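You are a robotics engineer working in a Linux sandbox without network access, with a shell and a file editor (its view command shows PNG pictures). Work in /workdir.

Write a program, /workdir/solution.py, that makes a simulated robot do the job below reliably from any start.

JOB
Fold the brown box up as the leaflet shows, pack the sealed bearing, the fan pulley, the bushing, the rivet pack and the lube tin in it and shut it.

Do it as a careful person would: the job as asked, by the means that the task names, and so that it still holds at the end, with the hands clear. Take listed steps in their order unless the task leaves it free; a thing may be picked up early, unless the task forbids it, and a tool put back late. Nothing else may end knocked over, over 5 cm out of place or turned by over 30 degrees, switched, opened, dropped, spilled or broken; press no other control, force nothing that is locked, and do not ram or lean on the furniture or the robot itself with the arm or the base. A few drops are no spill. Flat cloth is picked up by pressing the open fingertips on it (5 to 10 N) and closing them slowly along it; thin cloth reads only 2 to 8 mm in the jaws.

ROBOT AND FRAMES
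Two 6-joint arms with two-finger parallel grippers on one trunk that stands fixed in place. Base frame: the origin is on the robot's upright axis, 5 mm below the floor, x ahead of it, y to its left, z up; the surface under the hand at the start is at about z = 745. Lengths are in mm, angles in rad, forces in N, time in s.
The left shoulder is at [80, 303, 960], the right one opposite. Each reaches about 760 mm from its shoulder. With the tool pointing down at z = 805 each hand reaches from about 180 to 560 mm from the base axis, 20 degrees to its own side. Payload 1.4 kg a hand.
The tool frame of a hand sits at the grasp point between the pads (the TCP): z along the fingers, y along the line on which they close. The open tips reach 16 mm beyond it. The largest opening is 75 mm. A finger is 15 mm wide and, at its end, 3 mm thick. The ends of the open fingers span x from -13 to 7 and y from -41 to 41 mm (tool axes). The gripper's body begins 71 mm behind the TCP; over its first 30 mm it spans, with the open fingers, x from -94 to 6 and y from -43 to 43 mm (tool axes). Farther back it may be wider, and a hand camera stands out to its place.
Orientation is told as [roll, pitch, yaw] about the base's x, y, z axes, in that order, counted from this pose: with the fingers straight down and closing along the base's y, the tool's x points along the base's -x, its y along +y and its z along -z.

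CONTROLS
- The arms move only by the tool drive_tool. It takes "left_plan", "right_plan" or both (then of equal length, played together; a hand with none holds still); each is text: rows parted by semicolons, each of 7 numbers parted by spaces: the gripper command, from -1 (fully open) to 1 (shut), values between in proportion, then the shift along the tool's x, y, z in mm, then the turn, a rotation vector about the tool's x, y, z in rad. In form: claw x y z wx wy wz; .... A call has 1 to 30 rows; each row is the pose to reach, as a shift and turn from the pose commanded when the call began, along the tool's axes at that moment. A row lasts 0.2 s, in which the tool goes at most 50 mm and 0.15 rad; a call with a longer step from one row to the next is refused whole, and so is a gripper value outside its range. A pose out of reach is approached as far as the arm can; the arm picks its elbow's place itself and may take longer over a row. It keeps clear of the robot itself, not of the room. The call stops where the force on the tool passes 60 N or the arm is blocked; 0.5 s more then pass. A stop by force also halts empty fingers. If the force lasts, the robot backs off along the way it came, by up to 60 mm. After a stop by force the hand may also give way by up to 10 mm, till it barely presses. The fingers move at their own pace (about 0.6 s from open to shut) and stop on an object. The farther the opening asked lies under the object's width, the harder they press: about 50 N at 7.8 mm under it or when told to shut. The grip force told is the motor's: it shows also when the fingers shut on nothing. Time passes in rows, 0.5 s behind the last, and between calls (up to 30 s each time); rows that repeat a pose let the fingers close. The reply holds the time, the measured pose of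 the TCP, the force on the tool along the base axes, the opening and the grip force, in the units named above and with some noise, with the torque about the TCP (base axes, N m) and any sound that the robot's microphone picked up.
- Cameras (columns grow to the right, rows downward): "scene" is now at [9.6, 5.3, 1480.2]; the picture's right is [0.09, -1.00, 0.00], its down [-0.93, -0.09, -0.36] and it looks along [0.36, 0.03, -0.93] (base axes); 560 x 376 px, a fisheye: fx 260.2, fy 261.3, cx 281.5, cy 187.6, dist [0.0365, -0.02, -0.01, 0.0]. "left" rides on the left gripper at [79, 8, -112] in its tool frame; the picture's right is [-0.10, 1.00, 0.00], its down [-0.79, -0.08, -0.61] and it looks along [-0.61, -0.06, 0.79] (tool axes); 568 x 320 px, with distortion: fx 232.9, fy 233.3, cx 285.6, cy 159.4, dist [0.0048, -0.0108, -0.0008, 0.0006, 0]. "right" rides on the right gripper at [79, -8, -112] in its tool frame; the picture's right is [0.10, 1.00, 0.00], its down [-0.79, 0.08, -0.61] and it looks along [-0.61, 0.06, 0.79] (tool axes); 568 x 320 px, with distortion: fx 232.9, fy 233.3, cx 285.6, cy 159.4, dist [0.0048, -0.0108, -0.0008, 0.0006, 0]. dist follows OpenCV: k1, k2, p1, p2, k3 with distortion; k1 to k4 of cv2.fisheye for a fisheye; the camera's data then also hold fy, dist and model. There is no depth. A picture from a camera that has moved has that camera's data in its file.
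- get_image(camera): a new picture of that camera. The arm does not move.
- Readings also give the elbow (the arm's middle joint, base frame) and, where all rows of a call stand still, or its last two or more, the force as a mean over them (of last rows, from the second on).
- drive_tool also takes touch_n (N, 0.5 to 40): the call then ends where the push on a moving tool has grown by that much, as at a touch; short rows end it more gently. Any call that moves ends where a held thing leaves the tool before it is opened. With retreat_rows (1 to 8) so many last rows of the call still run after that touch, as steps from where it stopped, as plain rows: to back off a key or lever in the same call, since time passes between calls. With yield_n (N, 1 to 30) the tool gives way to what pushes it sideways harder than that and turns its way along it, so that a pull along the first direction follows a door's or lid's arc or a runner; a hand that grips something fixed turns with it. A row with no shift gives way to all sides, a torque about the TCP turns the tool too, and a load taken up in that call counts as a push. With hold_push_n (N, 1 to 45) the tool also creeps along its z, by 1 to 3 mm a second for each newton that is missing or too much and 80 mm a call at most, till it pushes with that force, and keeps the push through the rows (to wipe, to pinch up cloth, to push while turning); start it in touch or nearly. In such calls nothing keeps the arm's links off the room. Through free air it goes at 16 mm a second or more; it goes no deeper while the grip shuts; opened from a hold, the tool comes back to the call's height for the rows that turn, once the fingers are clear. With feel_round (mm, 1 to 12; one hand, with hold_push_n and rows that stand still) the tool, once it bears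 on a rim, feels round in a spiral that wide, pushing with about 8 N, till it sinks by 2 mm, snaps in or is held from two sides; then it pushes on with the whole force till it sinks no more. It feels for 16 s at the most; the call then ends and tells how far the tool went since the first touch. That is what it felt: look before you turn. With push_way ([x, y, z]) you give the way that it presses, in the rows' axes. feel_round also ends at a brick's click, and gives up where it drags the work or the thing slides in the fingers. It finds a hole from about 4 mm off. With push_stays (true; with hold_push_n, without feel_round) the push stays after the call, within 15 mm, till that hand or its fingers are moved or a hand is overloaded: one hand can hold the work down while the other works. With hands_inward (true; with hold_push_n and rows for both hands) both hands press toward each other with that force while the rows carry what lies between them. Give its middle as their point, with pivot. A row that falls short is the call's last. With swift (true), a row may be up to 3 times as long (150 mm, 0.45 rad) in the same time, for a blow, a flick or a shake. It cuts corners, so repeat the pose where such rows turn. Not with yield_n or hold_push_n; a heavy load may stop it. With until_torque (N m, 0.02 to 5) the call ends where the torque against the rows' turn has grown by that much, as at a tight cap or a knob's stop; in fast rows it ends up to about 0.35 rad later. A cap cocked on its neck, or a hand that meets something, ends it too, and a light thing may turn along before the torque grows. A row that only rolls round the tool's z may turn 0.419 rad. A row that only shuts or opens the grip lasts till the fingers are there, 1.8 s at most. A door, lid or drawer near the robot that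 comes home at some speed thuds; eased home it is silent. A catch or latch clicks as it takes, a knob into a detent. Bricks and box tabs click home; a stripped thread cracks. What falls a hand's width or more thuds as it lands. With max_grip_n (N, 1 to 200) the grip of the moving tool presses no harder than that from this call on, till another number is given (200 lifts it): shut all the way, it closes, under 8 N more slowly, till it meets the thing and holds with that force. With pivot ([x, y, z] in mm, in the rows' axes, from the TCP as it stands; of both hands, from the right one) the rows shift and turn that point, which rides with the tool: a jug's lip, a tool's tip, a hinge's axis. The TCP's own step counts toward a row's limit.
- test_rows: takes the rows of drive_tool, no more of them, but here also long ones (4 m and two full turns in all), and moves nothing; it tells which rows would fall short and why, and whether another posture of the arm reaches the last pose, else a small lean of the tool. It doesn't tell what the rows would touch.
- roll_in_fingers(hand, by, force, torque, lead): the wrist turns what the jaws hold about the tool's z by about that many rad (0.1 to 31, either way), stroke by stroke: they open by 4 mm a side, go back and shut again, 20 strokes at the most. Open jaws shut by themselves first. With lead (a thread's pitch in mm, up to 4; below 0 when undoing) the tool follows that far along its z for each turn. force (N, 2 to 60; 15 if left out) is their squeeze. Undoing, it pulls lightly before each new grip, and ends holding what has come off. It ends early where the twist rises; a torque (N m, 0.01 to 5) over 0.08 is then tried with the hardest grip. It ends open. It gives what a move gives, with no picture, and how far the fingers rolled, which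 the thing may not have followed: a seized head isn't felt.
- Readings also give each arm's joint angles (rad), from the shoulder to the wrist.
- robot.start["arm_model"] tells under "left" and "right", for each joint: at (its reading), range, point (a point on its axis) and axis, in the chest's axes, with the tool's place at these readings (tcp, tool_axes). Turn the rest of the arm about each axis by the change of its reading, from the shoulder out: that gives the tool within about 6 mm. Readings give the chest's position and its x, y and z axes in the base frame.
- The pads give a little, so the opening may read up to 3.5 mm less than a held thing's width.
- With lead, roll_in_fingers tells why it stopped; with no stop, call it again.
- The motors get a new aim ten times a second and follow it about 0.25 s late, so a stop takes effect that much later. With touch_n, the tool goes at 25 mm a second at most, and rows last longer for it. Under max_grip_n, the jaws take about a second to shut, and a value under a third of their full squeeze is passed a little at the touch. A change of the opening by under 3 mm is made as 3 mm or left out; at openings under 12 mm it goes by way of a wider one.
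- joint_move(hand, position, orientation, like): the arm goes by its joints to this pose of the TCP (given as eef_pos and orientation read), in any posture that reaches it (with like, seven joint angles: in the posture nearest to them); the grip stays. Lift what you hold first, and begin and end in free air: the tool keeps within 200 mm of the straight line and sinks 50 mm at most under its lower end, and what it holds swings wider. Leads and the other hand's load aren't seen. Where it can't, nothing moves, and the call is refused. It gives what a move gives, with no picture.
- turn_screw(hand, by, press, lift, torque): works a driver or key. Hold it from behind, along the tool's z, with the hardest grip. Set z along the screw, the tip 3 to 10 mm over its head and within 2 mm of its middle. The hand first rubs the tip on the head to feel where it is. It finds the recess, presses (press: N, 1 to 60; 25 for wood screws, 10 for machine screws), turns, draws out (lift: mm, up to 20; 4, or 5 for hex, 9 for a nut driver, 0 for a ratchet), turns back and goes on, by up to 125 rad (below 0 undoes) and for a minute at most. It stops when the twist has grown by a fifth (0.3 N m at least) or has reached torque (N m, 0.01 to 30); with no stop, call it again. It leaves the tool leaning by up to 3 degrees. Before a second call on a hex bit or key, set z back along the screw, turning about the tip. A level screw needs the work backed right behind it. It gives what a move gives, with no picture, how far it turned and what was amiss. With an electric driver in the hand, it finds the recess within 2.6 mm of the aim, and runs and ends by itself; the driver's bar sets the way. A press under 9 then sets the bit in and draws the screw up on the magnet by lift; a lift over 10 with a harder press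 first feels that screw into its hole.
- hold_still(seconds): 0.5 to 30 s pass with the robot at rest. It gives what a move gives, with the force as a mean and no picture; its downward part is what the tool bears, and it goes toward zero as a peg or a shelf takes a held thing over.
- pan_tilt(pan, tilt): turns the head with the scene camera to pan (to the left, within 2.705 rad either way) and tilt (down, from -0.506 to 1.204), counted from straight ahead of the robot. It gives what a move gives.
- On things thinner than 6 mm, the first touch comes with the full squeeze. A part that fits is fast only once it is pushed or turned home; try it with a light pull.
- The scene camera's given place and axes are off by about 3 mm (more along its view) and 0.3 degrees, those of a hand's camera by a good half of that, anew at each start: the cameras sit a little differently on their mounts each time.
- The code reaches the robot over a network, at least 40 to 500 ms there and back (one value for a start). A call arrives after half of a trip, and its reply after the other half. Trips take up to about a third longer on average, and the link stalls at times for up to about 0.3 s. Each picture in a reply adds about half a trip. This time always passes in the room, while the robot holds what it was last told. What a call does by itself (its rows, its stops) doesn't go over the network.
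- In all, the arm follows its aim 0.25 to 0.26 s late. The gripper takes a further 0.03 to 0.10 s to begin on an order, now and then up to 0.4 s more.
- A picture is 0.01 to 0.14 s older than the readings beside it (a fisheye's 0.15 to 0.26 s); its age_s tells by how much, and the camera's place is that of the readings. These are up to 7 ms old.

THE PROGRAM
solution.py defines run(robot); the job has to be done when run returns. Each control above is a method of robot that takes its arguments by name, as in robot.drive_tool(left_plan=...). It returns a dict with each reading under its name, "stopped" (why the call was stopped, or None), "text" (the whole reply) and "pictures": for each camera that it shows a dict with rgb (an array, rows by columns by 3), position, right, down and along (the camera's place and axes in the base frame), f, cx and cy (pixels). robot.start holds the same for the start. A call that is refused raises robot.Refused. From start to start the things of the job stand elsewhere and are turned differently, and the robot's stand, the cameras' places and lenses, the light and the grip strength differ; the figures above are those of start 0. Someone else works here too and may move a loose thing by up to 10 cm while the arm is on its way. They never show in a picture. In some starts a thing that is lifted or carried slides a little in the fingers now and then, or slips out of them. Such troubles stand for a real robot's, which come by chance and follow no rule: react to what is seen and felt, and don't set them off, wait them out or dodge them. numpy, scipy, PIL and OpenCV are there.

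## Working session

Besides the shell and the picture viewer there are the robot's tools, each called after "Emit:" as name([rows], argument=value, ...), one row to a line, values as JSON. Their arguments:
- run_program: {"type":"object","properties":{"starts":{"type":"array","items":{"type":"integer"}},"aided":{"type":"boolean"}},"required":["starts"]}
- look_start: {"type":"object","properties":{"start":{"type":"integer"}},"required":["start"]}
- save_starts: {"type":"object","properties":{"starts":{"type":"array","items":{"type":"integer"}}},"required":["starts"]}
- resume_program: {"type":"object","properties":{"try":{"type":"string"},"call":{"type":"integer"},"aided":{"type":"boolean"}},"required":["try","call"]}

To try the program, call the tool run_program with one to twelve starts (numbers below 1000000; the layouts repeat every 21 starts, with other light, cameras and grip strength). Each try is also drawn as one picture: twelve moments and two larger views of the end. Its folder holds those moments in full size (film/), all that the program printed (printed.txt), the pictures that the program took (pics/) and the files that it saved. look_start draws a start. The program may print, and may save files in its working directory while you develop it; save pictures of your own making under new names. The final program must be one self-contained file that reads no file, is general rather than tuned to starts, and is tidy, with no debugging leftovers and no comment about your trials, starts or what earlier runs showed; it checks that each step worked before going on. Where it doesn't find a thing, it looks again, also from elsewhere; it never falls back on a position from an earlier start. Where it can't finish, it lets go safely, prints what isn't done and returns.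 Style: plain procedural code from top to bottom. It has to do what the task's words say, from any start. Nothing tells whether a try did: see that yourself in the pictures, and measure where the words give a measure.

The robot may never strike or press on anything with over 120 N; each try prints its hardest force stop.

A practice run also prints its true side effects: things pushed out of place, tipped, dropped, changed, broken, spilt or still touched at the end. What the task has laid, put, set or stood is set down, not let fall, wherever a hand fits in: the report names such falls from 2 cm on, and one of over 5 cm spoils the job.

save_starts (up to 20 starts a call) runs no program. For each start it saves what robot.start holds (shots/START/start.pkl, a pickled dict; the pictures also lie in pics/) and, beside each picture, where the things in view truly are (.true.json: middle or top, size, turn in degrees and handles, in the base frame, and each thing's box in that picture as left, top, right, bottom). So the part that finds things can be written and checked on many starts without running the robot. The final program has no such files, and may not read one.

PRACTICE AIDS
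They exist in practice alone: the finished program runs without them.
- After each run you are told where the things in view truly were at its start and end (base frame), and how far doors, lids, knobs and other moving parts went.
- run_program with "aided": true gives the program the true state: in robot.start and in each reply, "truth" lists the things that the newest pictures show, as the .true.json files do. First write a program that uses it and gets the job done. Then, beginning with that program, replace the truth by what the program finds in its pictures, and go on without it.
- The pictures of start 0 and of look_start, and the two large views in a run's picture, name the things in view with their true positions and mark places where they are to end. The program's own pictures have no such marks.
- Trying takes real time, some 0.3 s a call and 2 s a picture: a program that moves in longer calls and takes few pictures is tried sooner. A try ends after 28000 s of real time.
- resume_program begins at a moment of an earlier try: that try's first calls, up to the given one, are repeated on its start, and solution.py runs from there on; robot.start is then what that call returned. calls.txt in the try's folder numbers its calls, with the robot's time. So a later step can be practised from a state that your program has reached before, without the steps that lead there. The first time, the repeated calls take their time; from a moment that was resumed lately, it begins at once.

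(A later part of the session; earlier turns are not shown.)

```bash
cd /workdir && cat src/e_move.py src/h_carry.py src/k_run.py
```

```text
# ---------------------------------------------------------------- motion

REST_JOINTS = vec(-0.15, -0.45, 2.25, 1.25, np.pi / 2, 0)


def call(name, **arguments):
    reply = getattr(world.robot, name)(**arguments)
    if "left_eef_pos" in reply:
        for arm in world.arms:
            read_arm(arm, reply)
    world.clicks += str(reply.get("heard")).count("click")
    world.last = reply  # DEV
    note_truth(reply)  # DEV
    [log("HEARD", line) for line in reply["text"].split("\n") if re.search("sound|hear|click|thud", line)]  # DEV
    return reply


def friction_lead(arm, load, way):
    """How far the command has to run ahead for each joint to move the given way."""
    learnt = np.where(way > 0, arm.extra[0], arm.extra[1])
    return way * (FRICTION + LOAD_FRICTION * np.abs(load)) + learnt


def plan_commands(arm, joints, gaps, forces):
    """Joint commands that allow for friction, sag and the force to be exerted."""
    weight, push = joint_loads(arm, joints, forces)
    push = push / np.maximum(strain(arm, joints, push), 1)[:, None]
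    at, way, run, ways = true_joints(arm), arm.way, np.zeros(6), []
    for q, rising in zip(joints, np.diff(norm(push), prepend=np.inf) > 0.5):
        moving = np.abs(q - at) > 0.0015
        run = np.where(moving, np.where(np.sign(q - at) == way, run, 0) + np.abs(q - at), run)
        way = np.where(moving, np.sign(q - at), 0 if rising else way)
        at = np.where(moving, q, at)
        ways.append(way)
    lead = friction_lead(arm, weight + push, np.array(ways)) + push / STIFFNESS
    read = joints - joint_error(world.x[arm.cal], weight + STIFFNESS * lead)
    low = np.maximum(arm.limits[:, 0] + 0.01, [-3, -3, FOREARM_BEND + 0.1, -3, 0, -3])
    commands = np.c_[np.clip(read + lead, low, arm.limits[:, 1] - 0.01), gaps]
    return SimpleNamespace(commands=commands, way=way, run=run, read=read[-1])


def send_rows(arms, commands, **options):
    """Play joint commands (rows by arms by 7) in one call; returns how many of them were played."""
    plans = {}
    for k, arm in enumerate(arms):
        (p0, R0), (p, R) = chain(arm, arm.command)[:2], chain(arm, commands[:, k, :6])[:2]
        rows = np.c_[np.clip(1 - commands[:, k, 6] / 37.5, -1, 1), (p - p0) @ R0, rotvec(R0.T @ R)]
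        plans[arm.hand + "_plan"] = ";".join(" ".join("%.5f" % v for v in row) for row in rows)
    reply = call("drive_tool", **plans, **options)
    why = reply["stopped"] or " ".join(key for key in reply if "out of reach" in key)
    row = re.search(r"stopped in row (\d+)", why)
    played = min(int(row[1]), len(commands)) if row else len(commands)
    for k, arm in enumerate(arms):
        arm.command, arm.gap = commands[played - 1, k, :6], commands[played - 1, k, 6]
    if why:
        log("CUT", why, [reply[key] for key in reply if "out of reach" in key])  # DEV
        reply = call("hold_still", seconds=1)
        for arm in arms:
            recover_command(arm, reply)
        if reply["stopped"] and ("left the tool" not in why or any(arm.load for arm in arms)):
            raise Failed("a move was cut short: " + why)
    return played


def recover_command(arm, reply):
    """After a stop, work out the pose that the robot now aims at from the force that it reads."""
    p, _, points, axes = chain(arm, arm.q)
    torque = 1e-3 * cross(axes, p - points) @ reply[arm.hand + "_contact_force"] \
        + axes @ reply[arm.hand + "_wrist_torque"]
    arm.command, arm.in_step = arm.q - torque / STIFFNESS, False
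    arm.aim = here(arm)


def send_commands(arms, commands, **options):
    """Play joint commands, with as many rows between them and in as many calls as it takes."""
    while len(commands):
        knots = np.concatenate([[[np.r_[arm.command, arm.gap] for arm in arms]], commands])
        size = np.abs(np.diff(knots[..., :6], axis=0)).max((1, 2)) / 0.2
        for k, arm in enumerate(arms):
            p, R = chain(arm, knots[:, k, :6])[:2]
            size = np.maximum.reduce([size, norm(np.diff(p, axis=0)) / 47,
                                      norm(rotvec(inverse(R[:-1]) @ R[1:])) / 0.142])
        rows = np.concatenate([np.linspace(a, b, int(s) + 2)[1:] for a, b, s in zip(knots, knots[1:], size)])
        commands = rows[send_rows(arms, rows[:30], **options):]


def play_joints(tracks, hold=0, free=False, **options):
    """Follow (arm, joints, gaps, forces) tracks together. Free moves also teach the joint friction."""
    arms = [track[0] for track in tracks]
    plans = [plan_commands(*track) for track in tracks]
    rows = np.arange(max(len(plan.commands) for plan in plans) + hold)
    send_commands(arms, np.stack([plan.commands.take(rows, 0, mode="clip") for plan in plans], 1), **options)
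    for arm, plan in zip(arms, plans):
        arm.way = plan.way
        if free and arm.in_step:
            change = 0.4 * np.clip(plan.read - arm.q, -0.02, 0.02) * (plan.run > 0.03)
            arm.extra = arm.extra + [change * (plan.way > 0), change * (plan.way < 0)]


def track(arm, path):
    p, R, gaps, forces = (values[0] for values in stack([path]))
    joints = true_joints_for(arm, p, R)
    if joint_margin(arm, joints).min() < -0.2:
        raise Failed("a pose is out of the %s arm's reach" % arm.hand)
    return arm, joints, gaps, forces


def play(arm, path, **options):
    """Follow a path of (position, axes, gap, force) points, one every 0.2 s."""
    play_joints([track(arm, path)], **options)
    arm.aim = path[-1]


def place(point, R, tool, gap, force=np.zeros(3)):
    """The path point that has this point of the tool at that point of the room."""
    return point - R @ tool, R, gap, np.r_[force, tool]


def between(start, end, count):
    turning = rotvec(end[1] @ start[1].T)
    return [(start[0] + (end[0] - start[0]) * t, rot(turning * t) @ start[1],
             start[2] + (end[2] - start[2]) * t, start[3] + (end[3] - start[3]) * t)
            for t in np.arange(1, count + 1) / count]


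def through(start, points, step):
    """A path from a start (left out) through the points, in steps of about this length."""
    path = [start]
    for end in points:
        last = path[-1]
        size = max(norm(end[0] - last[0]), 80 * norm(rotvec(end[1] @ last[1].T))) / step
        path += between(last, end, int(max(size, norm(end[3][:3] - last[3][:3]) / 9)) + 1)
    return path[1:]


def here(arm):
    return (*tool_pose(arm), arm.gap, NO_FORCE)


def shifted(point, shift, gap=None):
    return point[0] + shift, point[1], point[2] if gap is None else gap, np.r_[0, 0, 0, point[3][3:]]


def move(arm, *points, step=15.0, **options):
    play(arm, through(arm.aim, points, step), **options)


def grip(arm, gap, force):
    """Work the fingers alone; returns the opening that they come to."""
    rows = np.array([[np.r_[arm.command, gap]]] * 5)
    rows[0, 0, 5] -= 0.008 * (arm.way[5] or 1)          # a row that moves does not wait for the jaws
    send_rows([arm], rows, max_grip_n=force)
    arm.aim = (*arm.aim[:2], gap, arm.aim[3])
    return arm.read_gap


def joint_line(knots, step):
    return np.concatenate([np.linspace(a, b, int(np.abs(b - a).max() / step) + 2)[1:]
                           for a, b in zip(knots, knots[1:])])


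def find_route(arm, start, goal, gap, blocks):
    """Joint-space corners of a clear route; near its ends it may pass as close as they lie."""
    ends = np.array([start, goal])
    room, tips = clearance(arm, ends, gap, blocks), true_chain(arm, ends)[0]

    def clear(a, b):
        q = joint_line([a, b], 0.04)
        away = norm(true_chain(arm, q)[0][:, None] - tips)
        wanted = np.minimum((np.minimum(room, 12) - 4 + 0.2 * away).min(1), 25)
        return (clearance(arm, q, gap, blocks) > wanted).all()

    if clear(start, goal):
        return [start, goal]
    lifts = [np.zeros(6), vec(0, -0.2, 0.05, 0.1, 0, 0), vec(0, -0.45, 0.15, 0.15, 0, 0)]
    firsts, lasts = ([q for q in (np.clip(end + lift, *(arm.limits + [0.15, -0.15]).T) for lift in lifts)
                      if clear(end, q)] for end in ends)
    random = np.random.default_rng(0)
    for spread in (0, 0.2, 0.4, 0.7):
        vias = start + (goal - start) * random.uniform(0.2, 0.8, (60, 1)) \
            + spread * (random.normal(size=(60, 6)) - [0, 1.2, 0, 0, 0, 0])
        vias = vias[(joint_margin(arm, vias) > 0.1) & (clearance(arm, vias, gap, blocks) > 30)]
        middles = [[q] for q in sorted(vias, key=lambda q: norm(q - ends).sum())[:12]] if spread else [[]]
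        for middle, first, last in product(middles, firsts, lasts):
            knots = [first] + middle + [last]
            if all(clear(a, b) for a, b in zip(knots, knots[1:])):
                return [start] + knots + [goal]
    raise Failed("the %s arm has no clear route" % arm.hand)


def travel_joints(arm, goal, gap=None):
    gap = arm.gap if gap is None else gap
    route = find_route(arm, true_joints(arm), goal, max(gap, arm.read_gap), everything_but(arm))
    joints = joint_line(route, 0.01)
    p, R = true_chain(arm, joints)[:2]
    steps = np.maximum.reduce([norm(np.diff(p, axis=0)) / 40, np.abs(np.diff(joints, axis=0)).max(1) / 0.16,
                               norm(np.diff(R, axis=0).reshape(-1, 9)) / 0.17])
    rows = np.r_[np.nonzero(np.diff(np.floor(np.r_[0, np.cumsum(steps)] + 0.5)))[0], -1]
    play_joints([(arm, joints[rows], np.full(len(rows), gap), NO_FORCE)], hold=1, free=True)
    arm.aim = (p[-1], R[-1], gap, NO_FORCE)


def travel(arm, point):
    """Go to a point in free air by a clear route."""
    travel_joints(arm, true_joints_for(arm, *point[:2]), point[2])


def at_rest(arm):
    return np.abs(true_joints(arm) - REST_JOINTS).max() < 0.15


def rest(arm):
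    if not at_rest(arm):
        travel_joints(arm, REST_JOINTS)
    if not arm.in_step:
        take_control(arm)


def take_control(arm):
    """Make the robot's own idea of the commanded pose known, by commanding the present one."""
    p, R = arm.read_p + 5 * EZ, arm.read_R
    call("joint_move", hand=arm.hand, position=p.tolist(),
         orientation=Rotation.from_matrix(R @ TOOL_DOWN).as_euler("xyz").tolist())
    arm.command, arm.in_step = solve_joints(arm, p, R), True
    arm.aim = here(arm)


# ---------------------------------------------------------------- carrying parts

PAD = vec(-4, 0, 7)             # the middle of what the pads hold of a low part
GRASP_PITCHES = vec(-33, -22, -10, 5, 15, 25, 34, 42) * DEG
HEADINGS = np.arange(0, 360, 15) * DEG
FREE_INSIDE = vec(-83, -64), vec(83, 82)        # what the lid's wings and flap leave free of the box
CORNER_SPOTS = vec((-44, 52), (44, 52), (-44, -34), (44, -34))


def fingertip(y=0.0, pitch=1.0):
    """The lowest point of a finger whose pad is at this y, in the tool frame."""
    return vec(1 + 6 * np.clip(pitch / 0.1, -1, 1), y, 16)


def base_of(part):
    return part.centre - part.size[2] / 2 * EZ


def grasp_point(option, gap, lift=0.0):
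    """The fingertips are just over the ground on either side of a part whose base is at the option's place."""
    *base, heading, pitch = option
    R = hand_axes(blend(EX, EY, heading), pitch)
    return place(base + (2.5 + lift + R[2] @ (PAD - fingertip(0, pitch))) * EZ, R, PAD, gap)


def grasp_task(spots, pitch, gap):
    """Reaching down to one of these (base, heading, cost) spots."""
    costs = {(*base, heading, pitch): cost + abs(pitch - 0.3) / 2 for base, heading, cost in spots}
    return list(costs), lambda *option: [grasp_point(option, gap, lift) for lift in (65, 0)], \
        lambda *option: costs[option]


def pick_spots(part):
    headings = part.yaw + vec(90, 270) * DEG if part.size[0] > part.size[1] else HEADINGS
    return [(base_of(part), heading, 0) for heading in headings]


def pick_gap(part):
    return min(part.size[1] + (12 if in_box(part.centre) else 26), 75.0)


def in_box(point):
    origin, R = box_pose()
    return (np.abs((point - origin) @ R)[:2] < (100, 90)).all()


def low_route(arm, part, corners):
    """A carried part's path by these points, no higher than it has to be, and the height of that."""
    knots = np.array([true_joints_for(arm, *point[:2]) for point in corners])
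    blocks, lifts = everything_but(arm, part.name), vec(20, 42, 68, 100, 150, 200, 260)
    if joint_margin(arm, knots).min() < 0.04 or clearance(arm, knots[1:-1], part.size[1], BODY_BLOCKS).min(initial=9) < 6:
        return np.inf, None
    p, R = true_chain(arm, joint_line(knots, 0.05))[:2]
    points = p * [1, 1, 0] + (corners[-1][0][2] + lifts[:, None, None]) * EZ
    q = true_joints_for(arm, points, R)
    underside = (points + R @ PAD - 9 * EZ)[..., None, :] + (part.size[0] / 2 + 4) * blend(EX, EY, HEADINGS[::2])
    blocked = (clearance(arm, q, part.size[1], blocks) < 4) | (distance(underside, blocks).min(-1) < 13)
    levels = (blocked * np.arange(1, len(lifts) + 1)[:, None]).max(0)
    levels = np.maximum.reduce([np.pad(levels, 1)[k:k + len(p)] for k in range(3)])
    levels = np.minimum(np.maximum.accumulate(levels), np.maximum.accumulate(levels[::-1])[::-1])
    if levels.max() == len(lifts) or joint_margin(arm, q[levels, range(len(p))]).min() < 0:
        return np.inf, None
    path = [(*pose, *corners[-1][2:]) for pose in zip(points[levels, range(len(p))], R)]
    return lifts[levels.max()], [shifted(corners[0], (path[0][0] - corners[0][0]) * EZ)] + path


def carrying_route(arm, part, pick, put):
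    """The straight route, or one that passes between the raised lid and the robot if that is lower."""
    start, goal = grasp_point(pick, 0.0), grasp_point(put, 0.0)
    best, near_side = low_route(arm, part, [start, goal]), world.front_arm.side
    for lane, x, heading in product(([80], [160], [240, 70], [300, 50]), (165, 185), HEADINGS[::2]):
        if best[0] <= 100 or not world.tray_ready:
            break
        corners = [grasp_point((*box_point(near_side * x, y, 40), heading, 0.0), 0.0) for y in lane]
        if all(clearance(arm, true_joints_for(arm, *point[:2]), part.size[1], card_blocks()) > 8 for point in corners):
            best = min(best, low_route(arm, part, [start, *corners, goal]), key=lambda route: route[0])
    return best


def plan_transfer(part, spots):
    """The best arm, pick option and put option for taking a part to one of these spots, or None."""
    plans, blocks = [], part_blocks(part.name) + card_blocks(flat_panels())
    for pitch in GRASP_PITCHES if spots else ():
        for first, arm, pick in ranked(*grasp_task(pick_spots(part), pitch, pick_gap(part)), blocks=blocks):
            for second, _, put in ranked(*grasp_task(spots, pitch, part.size[1] + 2), [arm], blocks):
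                plans.append((min(first, second) + 0.2 * (first + second), arm, pick, put))
    best, best_value = None, -np.inf
    for rating, arm, pick, put in sorted(plans, key=lambda plan: -plan[0]):
        if rating > best_value:
            height, path = carrying_route(arm, part, pick, put)
            if rating - max(height - 70, 0) / 200 > best_value:
                best, best_value = (arm, pick, put, path), rating - max(height - 70, 0) / 200
    best and log("carry", best[3] and max(p[0][2] for p in best[3]) - table_height(), round(best_value, 2))  # DEV
    return best


def outline_of(part, yaw):
    """Level steps from a part's middle to its rim."""
    rim = blend(EX, EY, np.arange(8) * np.pi / 4)
    return (rim.round() if part.size[0] > part.size[1] else rim) * part.size / 2 @ turn(EZ, -yaw)


def room_inside(points):
    """How far a part's outline keeps within the free space of the box."""
    origin, R = box_pose()
    local = ((points - origin) @ R)[..., :2]
    return np.minimum(local - FREE_INSIDE[0], FREE_INSIDE[1] - local).min((-1, -2))


def spots_in_box(part):
    """The bushing belongs in the middle and the other parts round it."""
    homes = CORNER_SPOTS.mean(0, keepdims=True) if part.name == "bushing" else CORNER_SPOTS
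    others, spots = part_blocks(part.name), []
    for home, offset in product(homes, vec(*product((-6, 0, 6), repeat=2))):
        base = box_point(*(home + offset), CARD / 2)
        outlines = base + 5 * EZ + outline_of(part, HEADINGS + np.pi / 2)
        rooms = np.minimum(room_inside(outlines), distance(outlines, others).min(-1) - 3)
        spots += [(base, heading, norm(offset) / 60 + max(5 - room, 0) / 20)
                  for heading, room in zip(HEADINGS, rooms) if room > 0]
    return spots


def spots_on_table(part, cost_of, avoid=()):
    """The best free places on the table that the arm nearest to a part gets to."""
    bases = level_grid(vec(450, 0, table_height()), vec(330, 750), 25).reshape(-1, 3)
    reach = norm((bases - min(world.arms, key=lambda arm: norm(part.centre - arm.shoulder)).shoulder)[:, :2])
    rims = bases[:, None] + 60 * blend(EX, EY, HEADINGS[::3])
    cards = [block(point * [1, 1, 0] + table_height() * EZ, (0, 0, 0))
             for point in card_points(world.x, SLAB_POINTS[::4], SLAB_PANEL[::4])]
    room = distance(bases, cards + card_blocks() + part_blocks(part.name) + fixed_blocks() + list(avoid))
    costs = cost_of(bases) + np.maximum(100 - room, 0) / 100 + np.maximum(np.abs(reach - 420) - 80, 0) / 200
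    costs[(room < 55) | (np.abs(reach - 430) > 200) | (off_table(rims).max(-1) > 1)] = np.inf
    spots = []
    while len(spots) < 400 and np.isfinite(costs.min()):
        spots += [(bases[costs.argmin()], heading, costs.min()) for heading in HEADINGS[::2]]
        costs[norm(bases - spots[-1][0]) < 40] = np.inf
    return [(base, heading, cost - spots[0][2]) for base, heading, cost in spots]


def look_for(arm, part, reach):
    """Find a part anew in a hand's view; returns None if it is not within reach of its place."""
    found = find_part(take_view(arm), part.name, base_of(part), reach,
                      CARD_COLOUR if in_box(part.centre) else TABLE_COLOUR)
    log("see", part.name, "%.2f" % found.score, (found.centre - part.centre)[:2], found.size[1].round(), part_error(found))  # DEV
    return found if found.score > 0.45 else None


def transfer(part, arm, pick, put, path):
    """Pick a part up and set it down as planned."""
    travel(arm, grasp_point(pick, pick_gap(part), 65))
    found = look_for(arm, part, 25) or look_for(arm, part, 130)
    if not found:
        world.mistakes.append(world.parts.pop(part.name))
        raise Failed("the %s is not where it was seen" % part.name)
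    world.parts[part.name] = found
    twist = wrap(2 * (found.yaw - part.yaw)) / 2 if part.size[0] > part.size[1] else 0
    if norm(found.centre - part.centre) > 15 or abs(twist) > 20 * DEG:
        raise Failed("the %s has moved" % part.name)
    part, pick = found, (*base_of(found), pick[3] + twist, pick[4])
    move(arm, grasp_point(pick, pick_gap(part), 30), grasp_point(pick, pick_gap(part)), step=10, free=True, hold=1)
    show(arm, "at", fingertip(0, pick[4]))  # DEV
    width = grip(arm, 0.0, 12 if part.name == "rivet pack" else 20)
    log("width", width)  # DEV
    if abs(width + 2 - part.size[1]) > 9:
        raise Failed("the jaws did not get the %s" % part.name)
    arm.load = world.parts.pop(part.name)
    move(arm, shifted(arm.aim, 18 * EZ), *path, step=30)
    if arm.read_gap < width - 6:
        raise Failed("the %s slipped from the jaws" % part.name)
    p, R, _, force = grasp_point(put, 0.0)
    move(arm, grasp_point(put, 0.0, 5), step=8)
    move(arm, (p, R, 0.0, force - np.r_[2 * EZ, 0, 0, 0]), step=2, hold=1)
    show(arm, "put", fingertip(0, pick[4]))  # DEV
    arm.load = None
    part.centre, part.yaw = put[:3] + part.size[2] / 2 * EZ, part.yaw + put[3] - pick[3]
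    grip(arm, min(width + 9, 75), 20)
    move(arm, shifted(arm.aim, 25 * EZ), shifted(arm.aim, 55 * EZ), shifted(arm.aim, 70 * EZ, 75.0), step=10, hold=1)
    found = look_for(arm, part, 25)
    if not found:
        raise Failed("the %s is not where it was put" % part.name)
    world.parts[part.name] = found
    rest(arm)


def drag(part):
    """Slide a part that the jaws cannot take to a handier distance, with the shut fingertips on its top."""
    top = part.centre + part.size[2] / 2 * EZ
    arm = min(world.arms, key=lambda arm: norm(top - arm.shoulder))
    outward = (top - arm.shoulder) * [1, 1, 0]
    obstacles = card_blocks() + part_blocks(part.name) + fixed_blocks()

    def at(option, share, press):
        length, heading, tilt, roll = option
        R = hand_axes(unit(cross(EZ, outward)), tilt) @ turn(EZ, roll)
        tip = vec(0, 0, 16) - np.sign(R[2]) * [6, 3, 0]
        return place(top + share * length * blend(EX, EY, heading), R, tip, 0.0, -press * EZ)

    def keys(*option):
        return [shifted(at(option, 0, 0), 40 * EZ), at(option, 0, 6), at(option, 1, 6)]

    def cost(length, heading, tilt, roll):
        gain = abs(norm(outward) - 430) - abs(norm(outward + length * blend(EX, EY, heading)) - 430)
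        return (100 - gain) / 200 + abs(tilt) / 4 + abs(roll) / 8

    options = []
    for length, heading in product((40, 70, 100), HEADINGS):
        way = base_of(part) + np.linspace(15, length, 5)[:, None] * blend(EX, EY, heading)
        if cost(length, heading, 0, 0) < 0.4 and distance(way, obstacles).min() > part.size[0] / 2 + 10 \
                and off_table(way[-1] + 50 * blend(EX, EY, HEADINGS)).max() < 1:
            options += product([length], [heading], vec(-20, 10, 40, 52, 64) * DEG, vec(-80, -40, 0, 40, 80) * DEG)
    if not options or in_box(part.centre):
        raise Failed("there is no room to move the " + part.name)
    _, option = choose("draw the %s nearer" % part.name, options, keys, cost, [arm], part_blocks(part.name))
    travel(arm, keys(*option)[0])
    move(arm, at(option, 0, 0), at(option, 0, 6), at(option, 1, 6), at(option, 1, 0),
         shifted(at(option, 1, 0), 40 * EZ), step=7, max_grip_n=20)
    part.centre = part.centre + option[0] * blend(EX, EY, option[1])
    rest(arm)


def make_room(needed):
    """Put the loose parts that lie in these blocks aside; returns whether that could be done."""
    x = world.x.copy()
    x[POSE], x[CREASES] = world.work_pose, 0
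    work_place = [block(point, (0, 0, 0)) for point in card_points(x, SLAB_POINTS[::4], SLAB_PANEL[::4])] + needed
    for name in loose_parts():
        part = world.parts[name]
        if distance(base_of(part) + 5 * EZ, needed) < part.size[0] / 2:
            plan = plan_transfer(part, spots_on_table(
                part, lambda bases: np.maximum(130 - distance(bases, work_place), 0) / 100
                + norm(bases - part.centre) / 600, needed))
            if not plan:
                world.unmovable.add(name)
                return False
            log("park", name, plan[0].hand[0], vec(*plan[1]), vec(*plan[2]))  # DEV
            transfer(part, *plan)
    return True


def take_stock():
    """With both arms at rest, see how the box and the parts stand."""
    def sort_out():
        world.packed |= {part.name for part in world.parts.values()
                         if room_inside(part.centre + outline_of(part, part.yaw)) > -8 and world.tray_ready}

    sort_out()
    scan_table(look()[0], loose_parts())
    search_parts()
    sort_out()


def pack(name):
    """Put a part in the box, or else where the arm at the box's front gets it more easily."""
    part = world.parts[name]
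    plan = plan_transfer(part, spots_in_box(part)) or plan_transfer(part, spots_on_table(
        part, lambda bases: np.abs(norm((bases - world.front_arm.shoulder)[:, :2]) - 420) / 300))
    if plan:
        log("pack", name, plan[0].hand[0], vec(*plan[1]), vec(*plan[2]))  # DEV
        transfer(part, *plan)
    else:
        drag(part)
    take_stock()


# ---------------------------------------------------------------- the job

def let_go():
    """Set down what a hand still holds, and take both hands out of the way."""
    for arm in world.arms:
        if not at_rest(arm):
            arm.aim, held, arm.load = here(arm), arm.load and arm.read_gap > 20, None
            if held:
                move(arm, shifted(arm.aim, (table_height() + 20 - arm.aim[0][2]) * EZ), step=5)
            grip(arm, min(arm.read_gap + 16, 75), 20)
            backs = [shifted(arm.aim, 45 * EZ - length * arm.aim[1][:, 2]) for length in (20, 60)]
            if arm.aim[0][2] < table_height() + 150:
                move(arm, max(backs, key=lambda point: min(joint_margin(arm, true_joints_for(arm, *point[:2])), 0.1)))
    world.doubts = dict.fromkeys(list(PANELS)[1:], 7 * DEG)
    for arm in sorted(world.arms, key=lambda arm: -arm.read_p[2]):
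        rest(arm)


def achieve(what, done, action, tries=3):
    """Repeat an action till it is seen to have worked."""
    for _ in range(tries):
        if done():
            return
        checkpoint(what)  # DEV
        try:
            action()
        except Failed as trouble:
            print("%s: %s" % (what, trouble))
            log("TROUBLE", trouble)  # DEV
            let_go()
            take_stock()
    if not done():
        raise Failed("could not " + what)


def fold(name, least, action):
    achieve("fold the " + name, lambda: angle_of(name) > least * DEG, action, 4)


def fold_tray():
    world.work_pose[0] = 410
    for name in ("left side", "right side"):
        fold(name, 72, lambda: fold_panel(name, 140 * DEG))
    for name in ("left front ear", "right front ear"):
        fold(name, 70, lambda: fold_ear(name, 147 * DEG))
    for name in ("left back ear", "right back ear"):
        fold(name, 76, lambda: fold_ear(name, (110 if angle_of(name) < 40 * DEG else 162) * DEG))


def fold_front():
    world.work_pose[0] = 435
    achieve("lift the inner wall", lambda: angle_of(*FRONT) > 12 * DEG, lift_inner_wall)
    fold("front wall", 30, raise_front)
    achieve("lock the inner wall", lambda: world.clicks >= 2 and angle_of("front wall") > 75 * DEG, roll_hem)


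def fold_lid():
    for name in ("left wing", "right wing"):
        fold(name, 84, lambda: fold_panel(name, 160 * DEG))
    fold("flap", 48, lambda: fold_panel("flap", 100 * DEG))
    achieve("lift the lid", lambda: angle_of("back wall", "lid") > 14 * DEG, lift_lid)
    achieve("raise the back wall", lambda: angle_of("back wall", "lid") > 42 * DEG, raise_back)


def pack_parts():
    world.work_pose[0] = 450
    place_for_shutting()
    world.tray_ready = True
    for name in sorted(PARTS, key=lambda name: (name != "bushing",
                                                -norm(world.parts[name].centre - world.front_arm.shoulder))):
        achieve("pack the " + name, lambda: name in world.packed, lambda: pack(name), 9)


def shut_box():
    achieve("shut the lid", lambda: angle_of("back wall", "lid") > 170 * DEG, shut_lid)


def run(robot):
    begin(robot)
    steps = [("finding the things", survey), ("folding the sides and ears", fold_tray),
             ("folding the front wall", fold_front), ("folding the back wall and lid", fold_lid),
             ("packing the parts", pack_parts), ("shutting the box", shut_box)]
    try:
        while steps:
            steps[0][1]()
            steps.pop(0)
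    except (Failed, robot.Refused) as trouble:
        print("Stopped, %s. Not done: %s." % (trouble, ", ".join(name for name, _ in steps)))
        try:
            let_go()
        except (Failed, robot.Refused) as more:
            print("The hands are not fully clear:", more)
```

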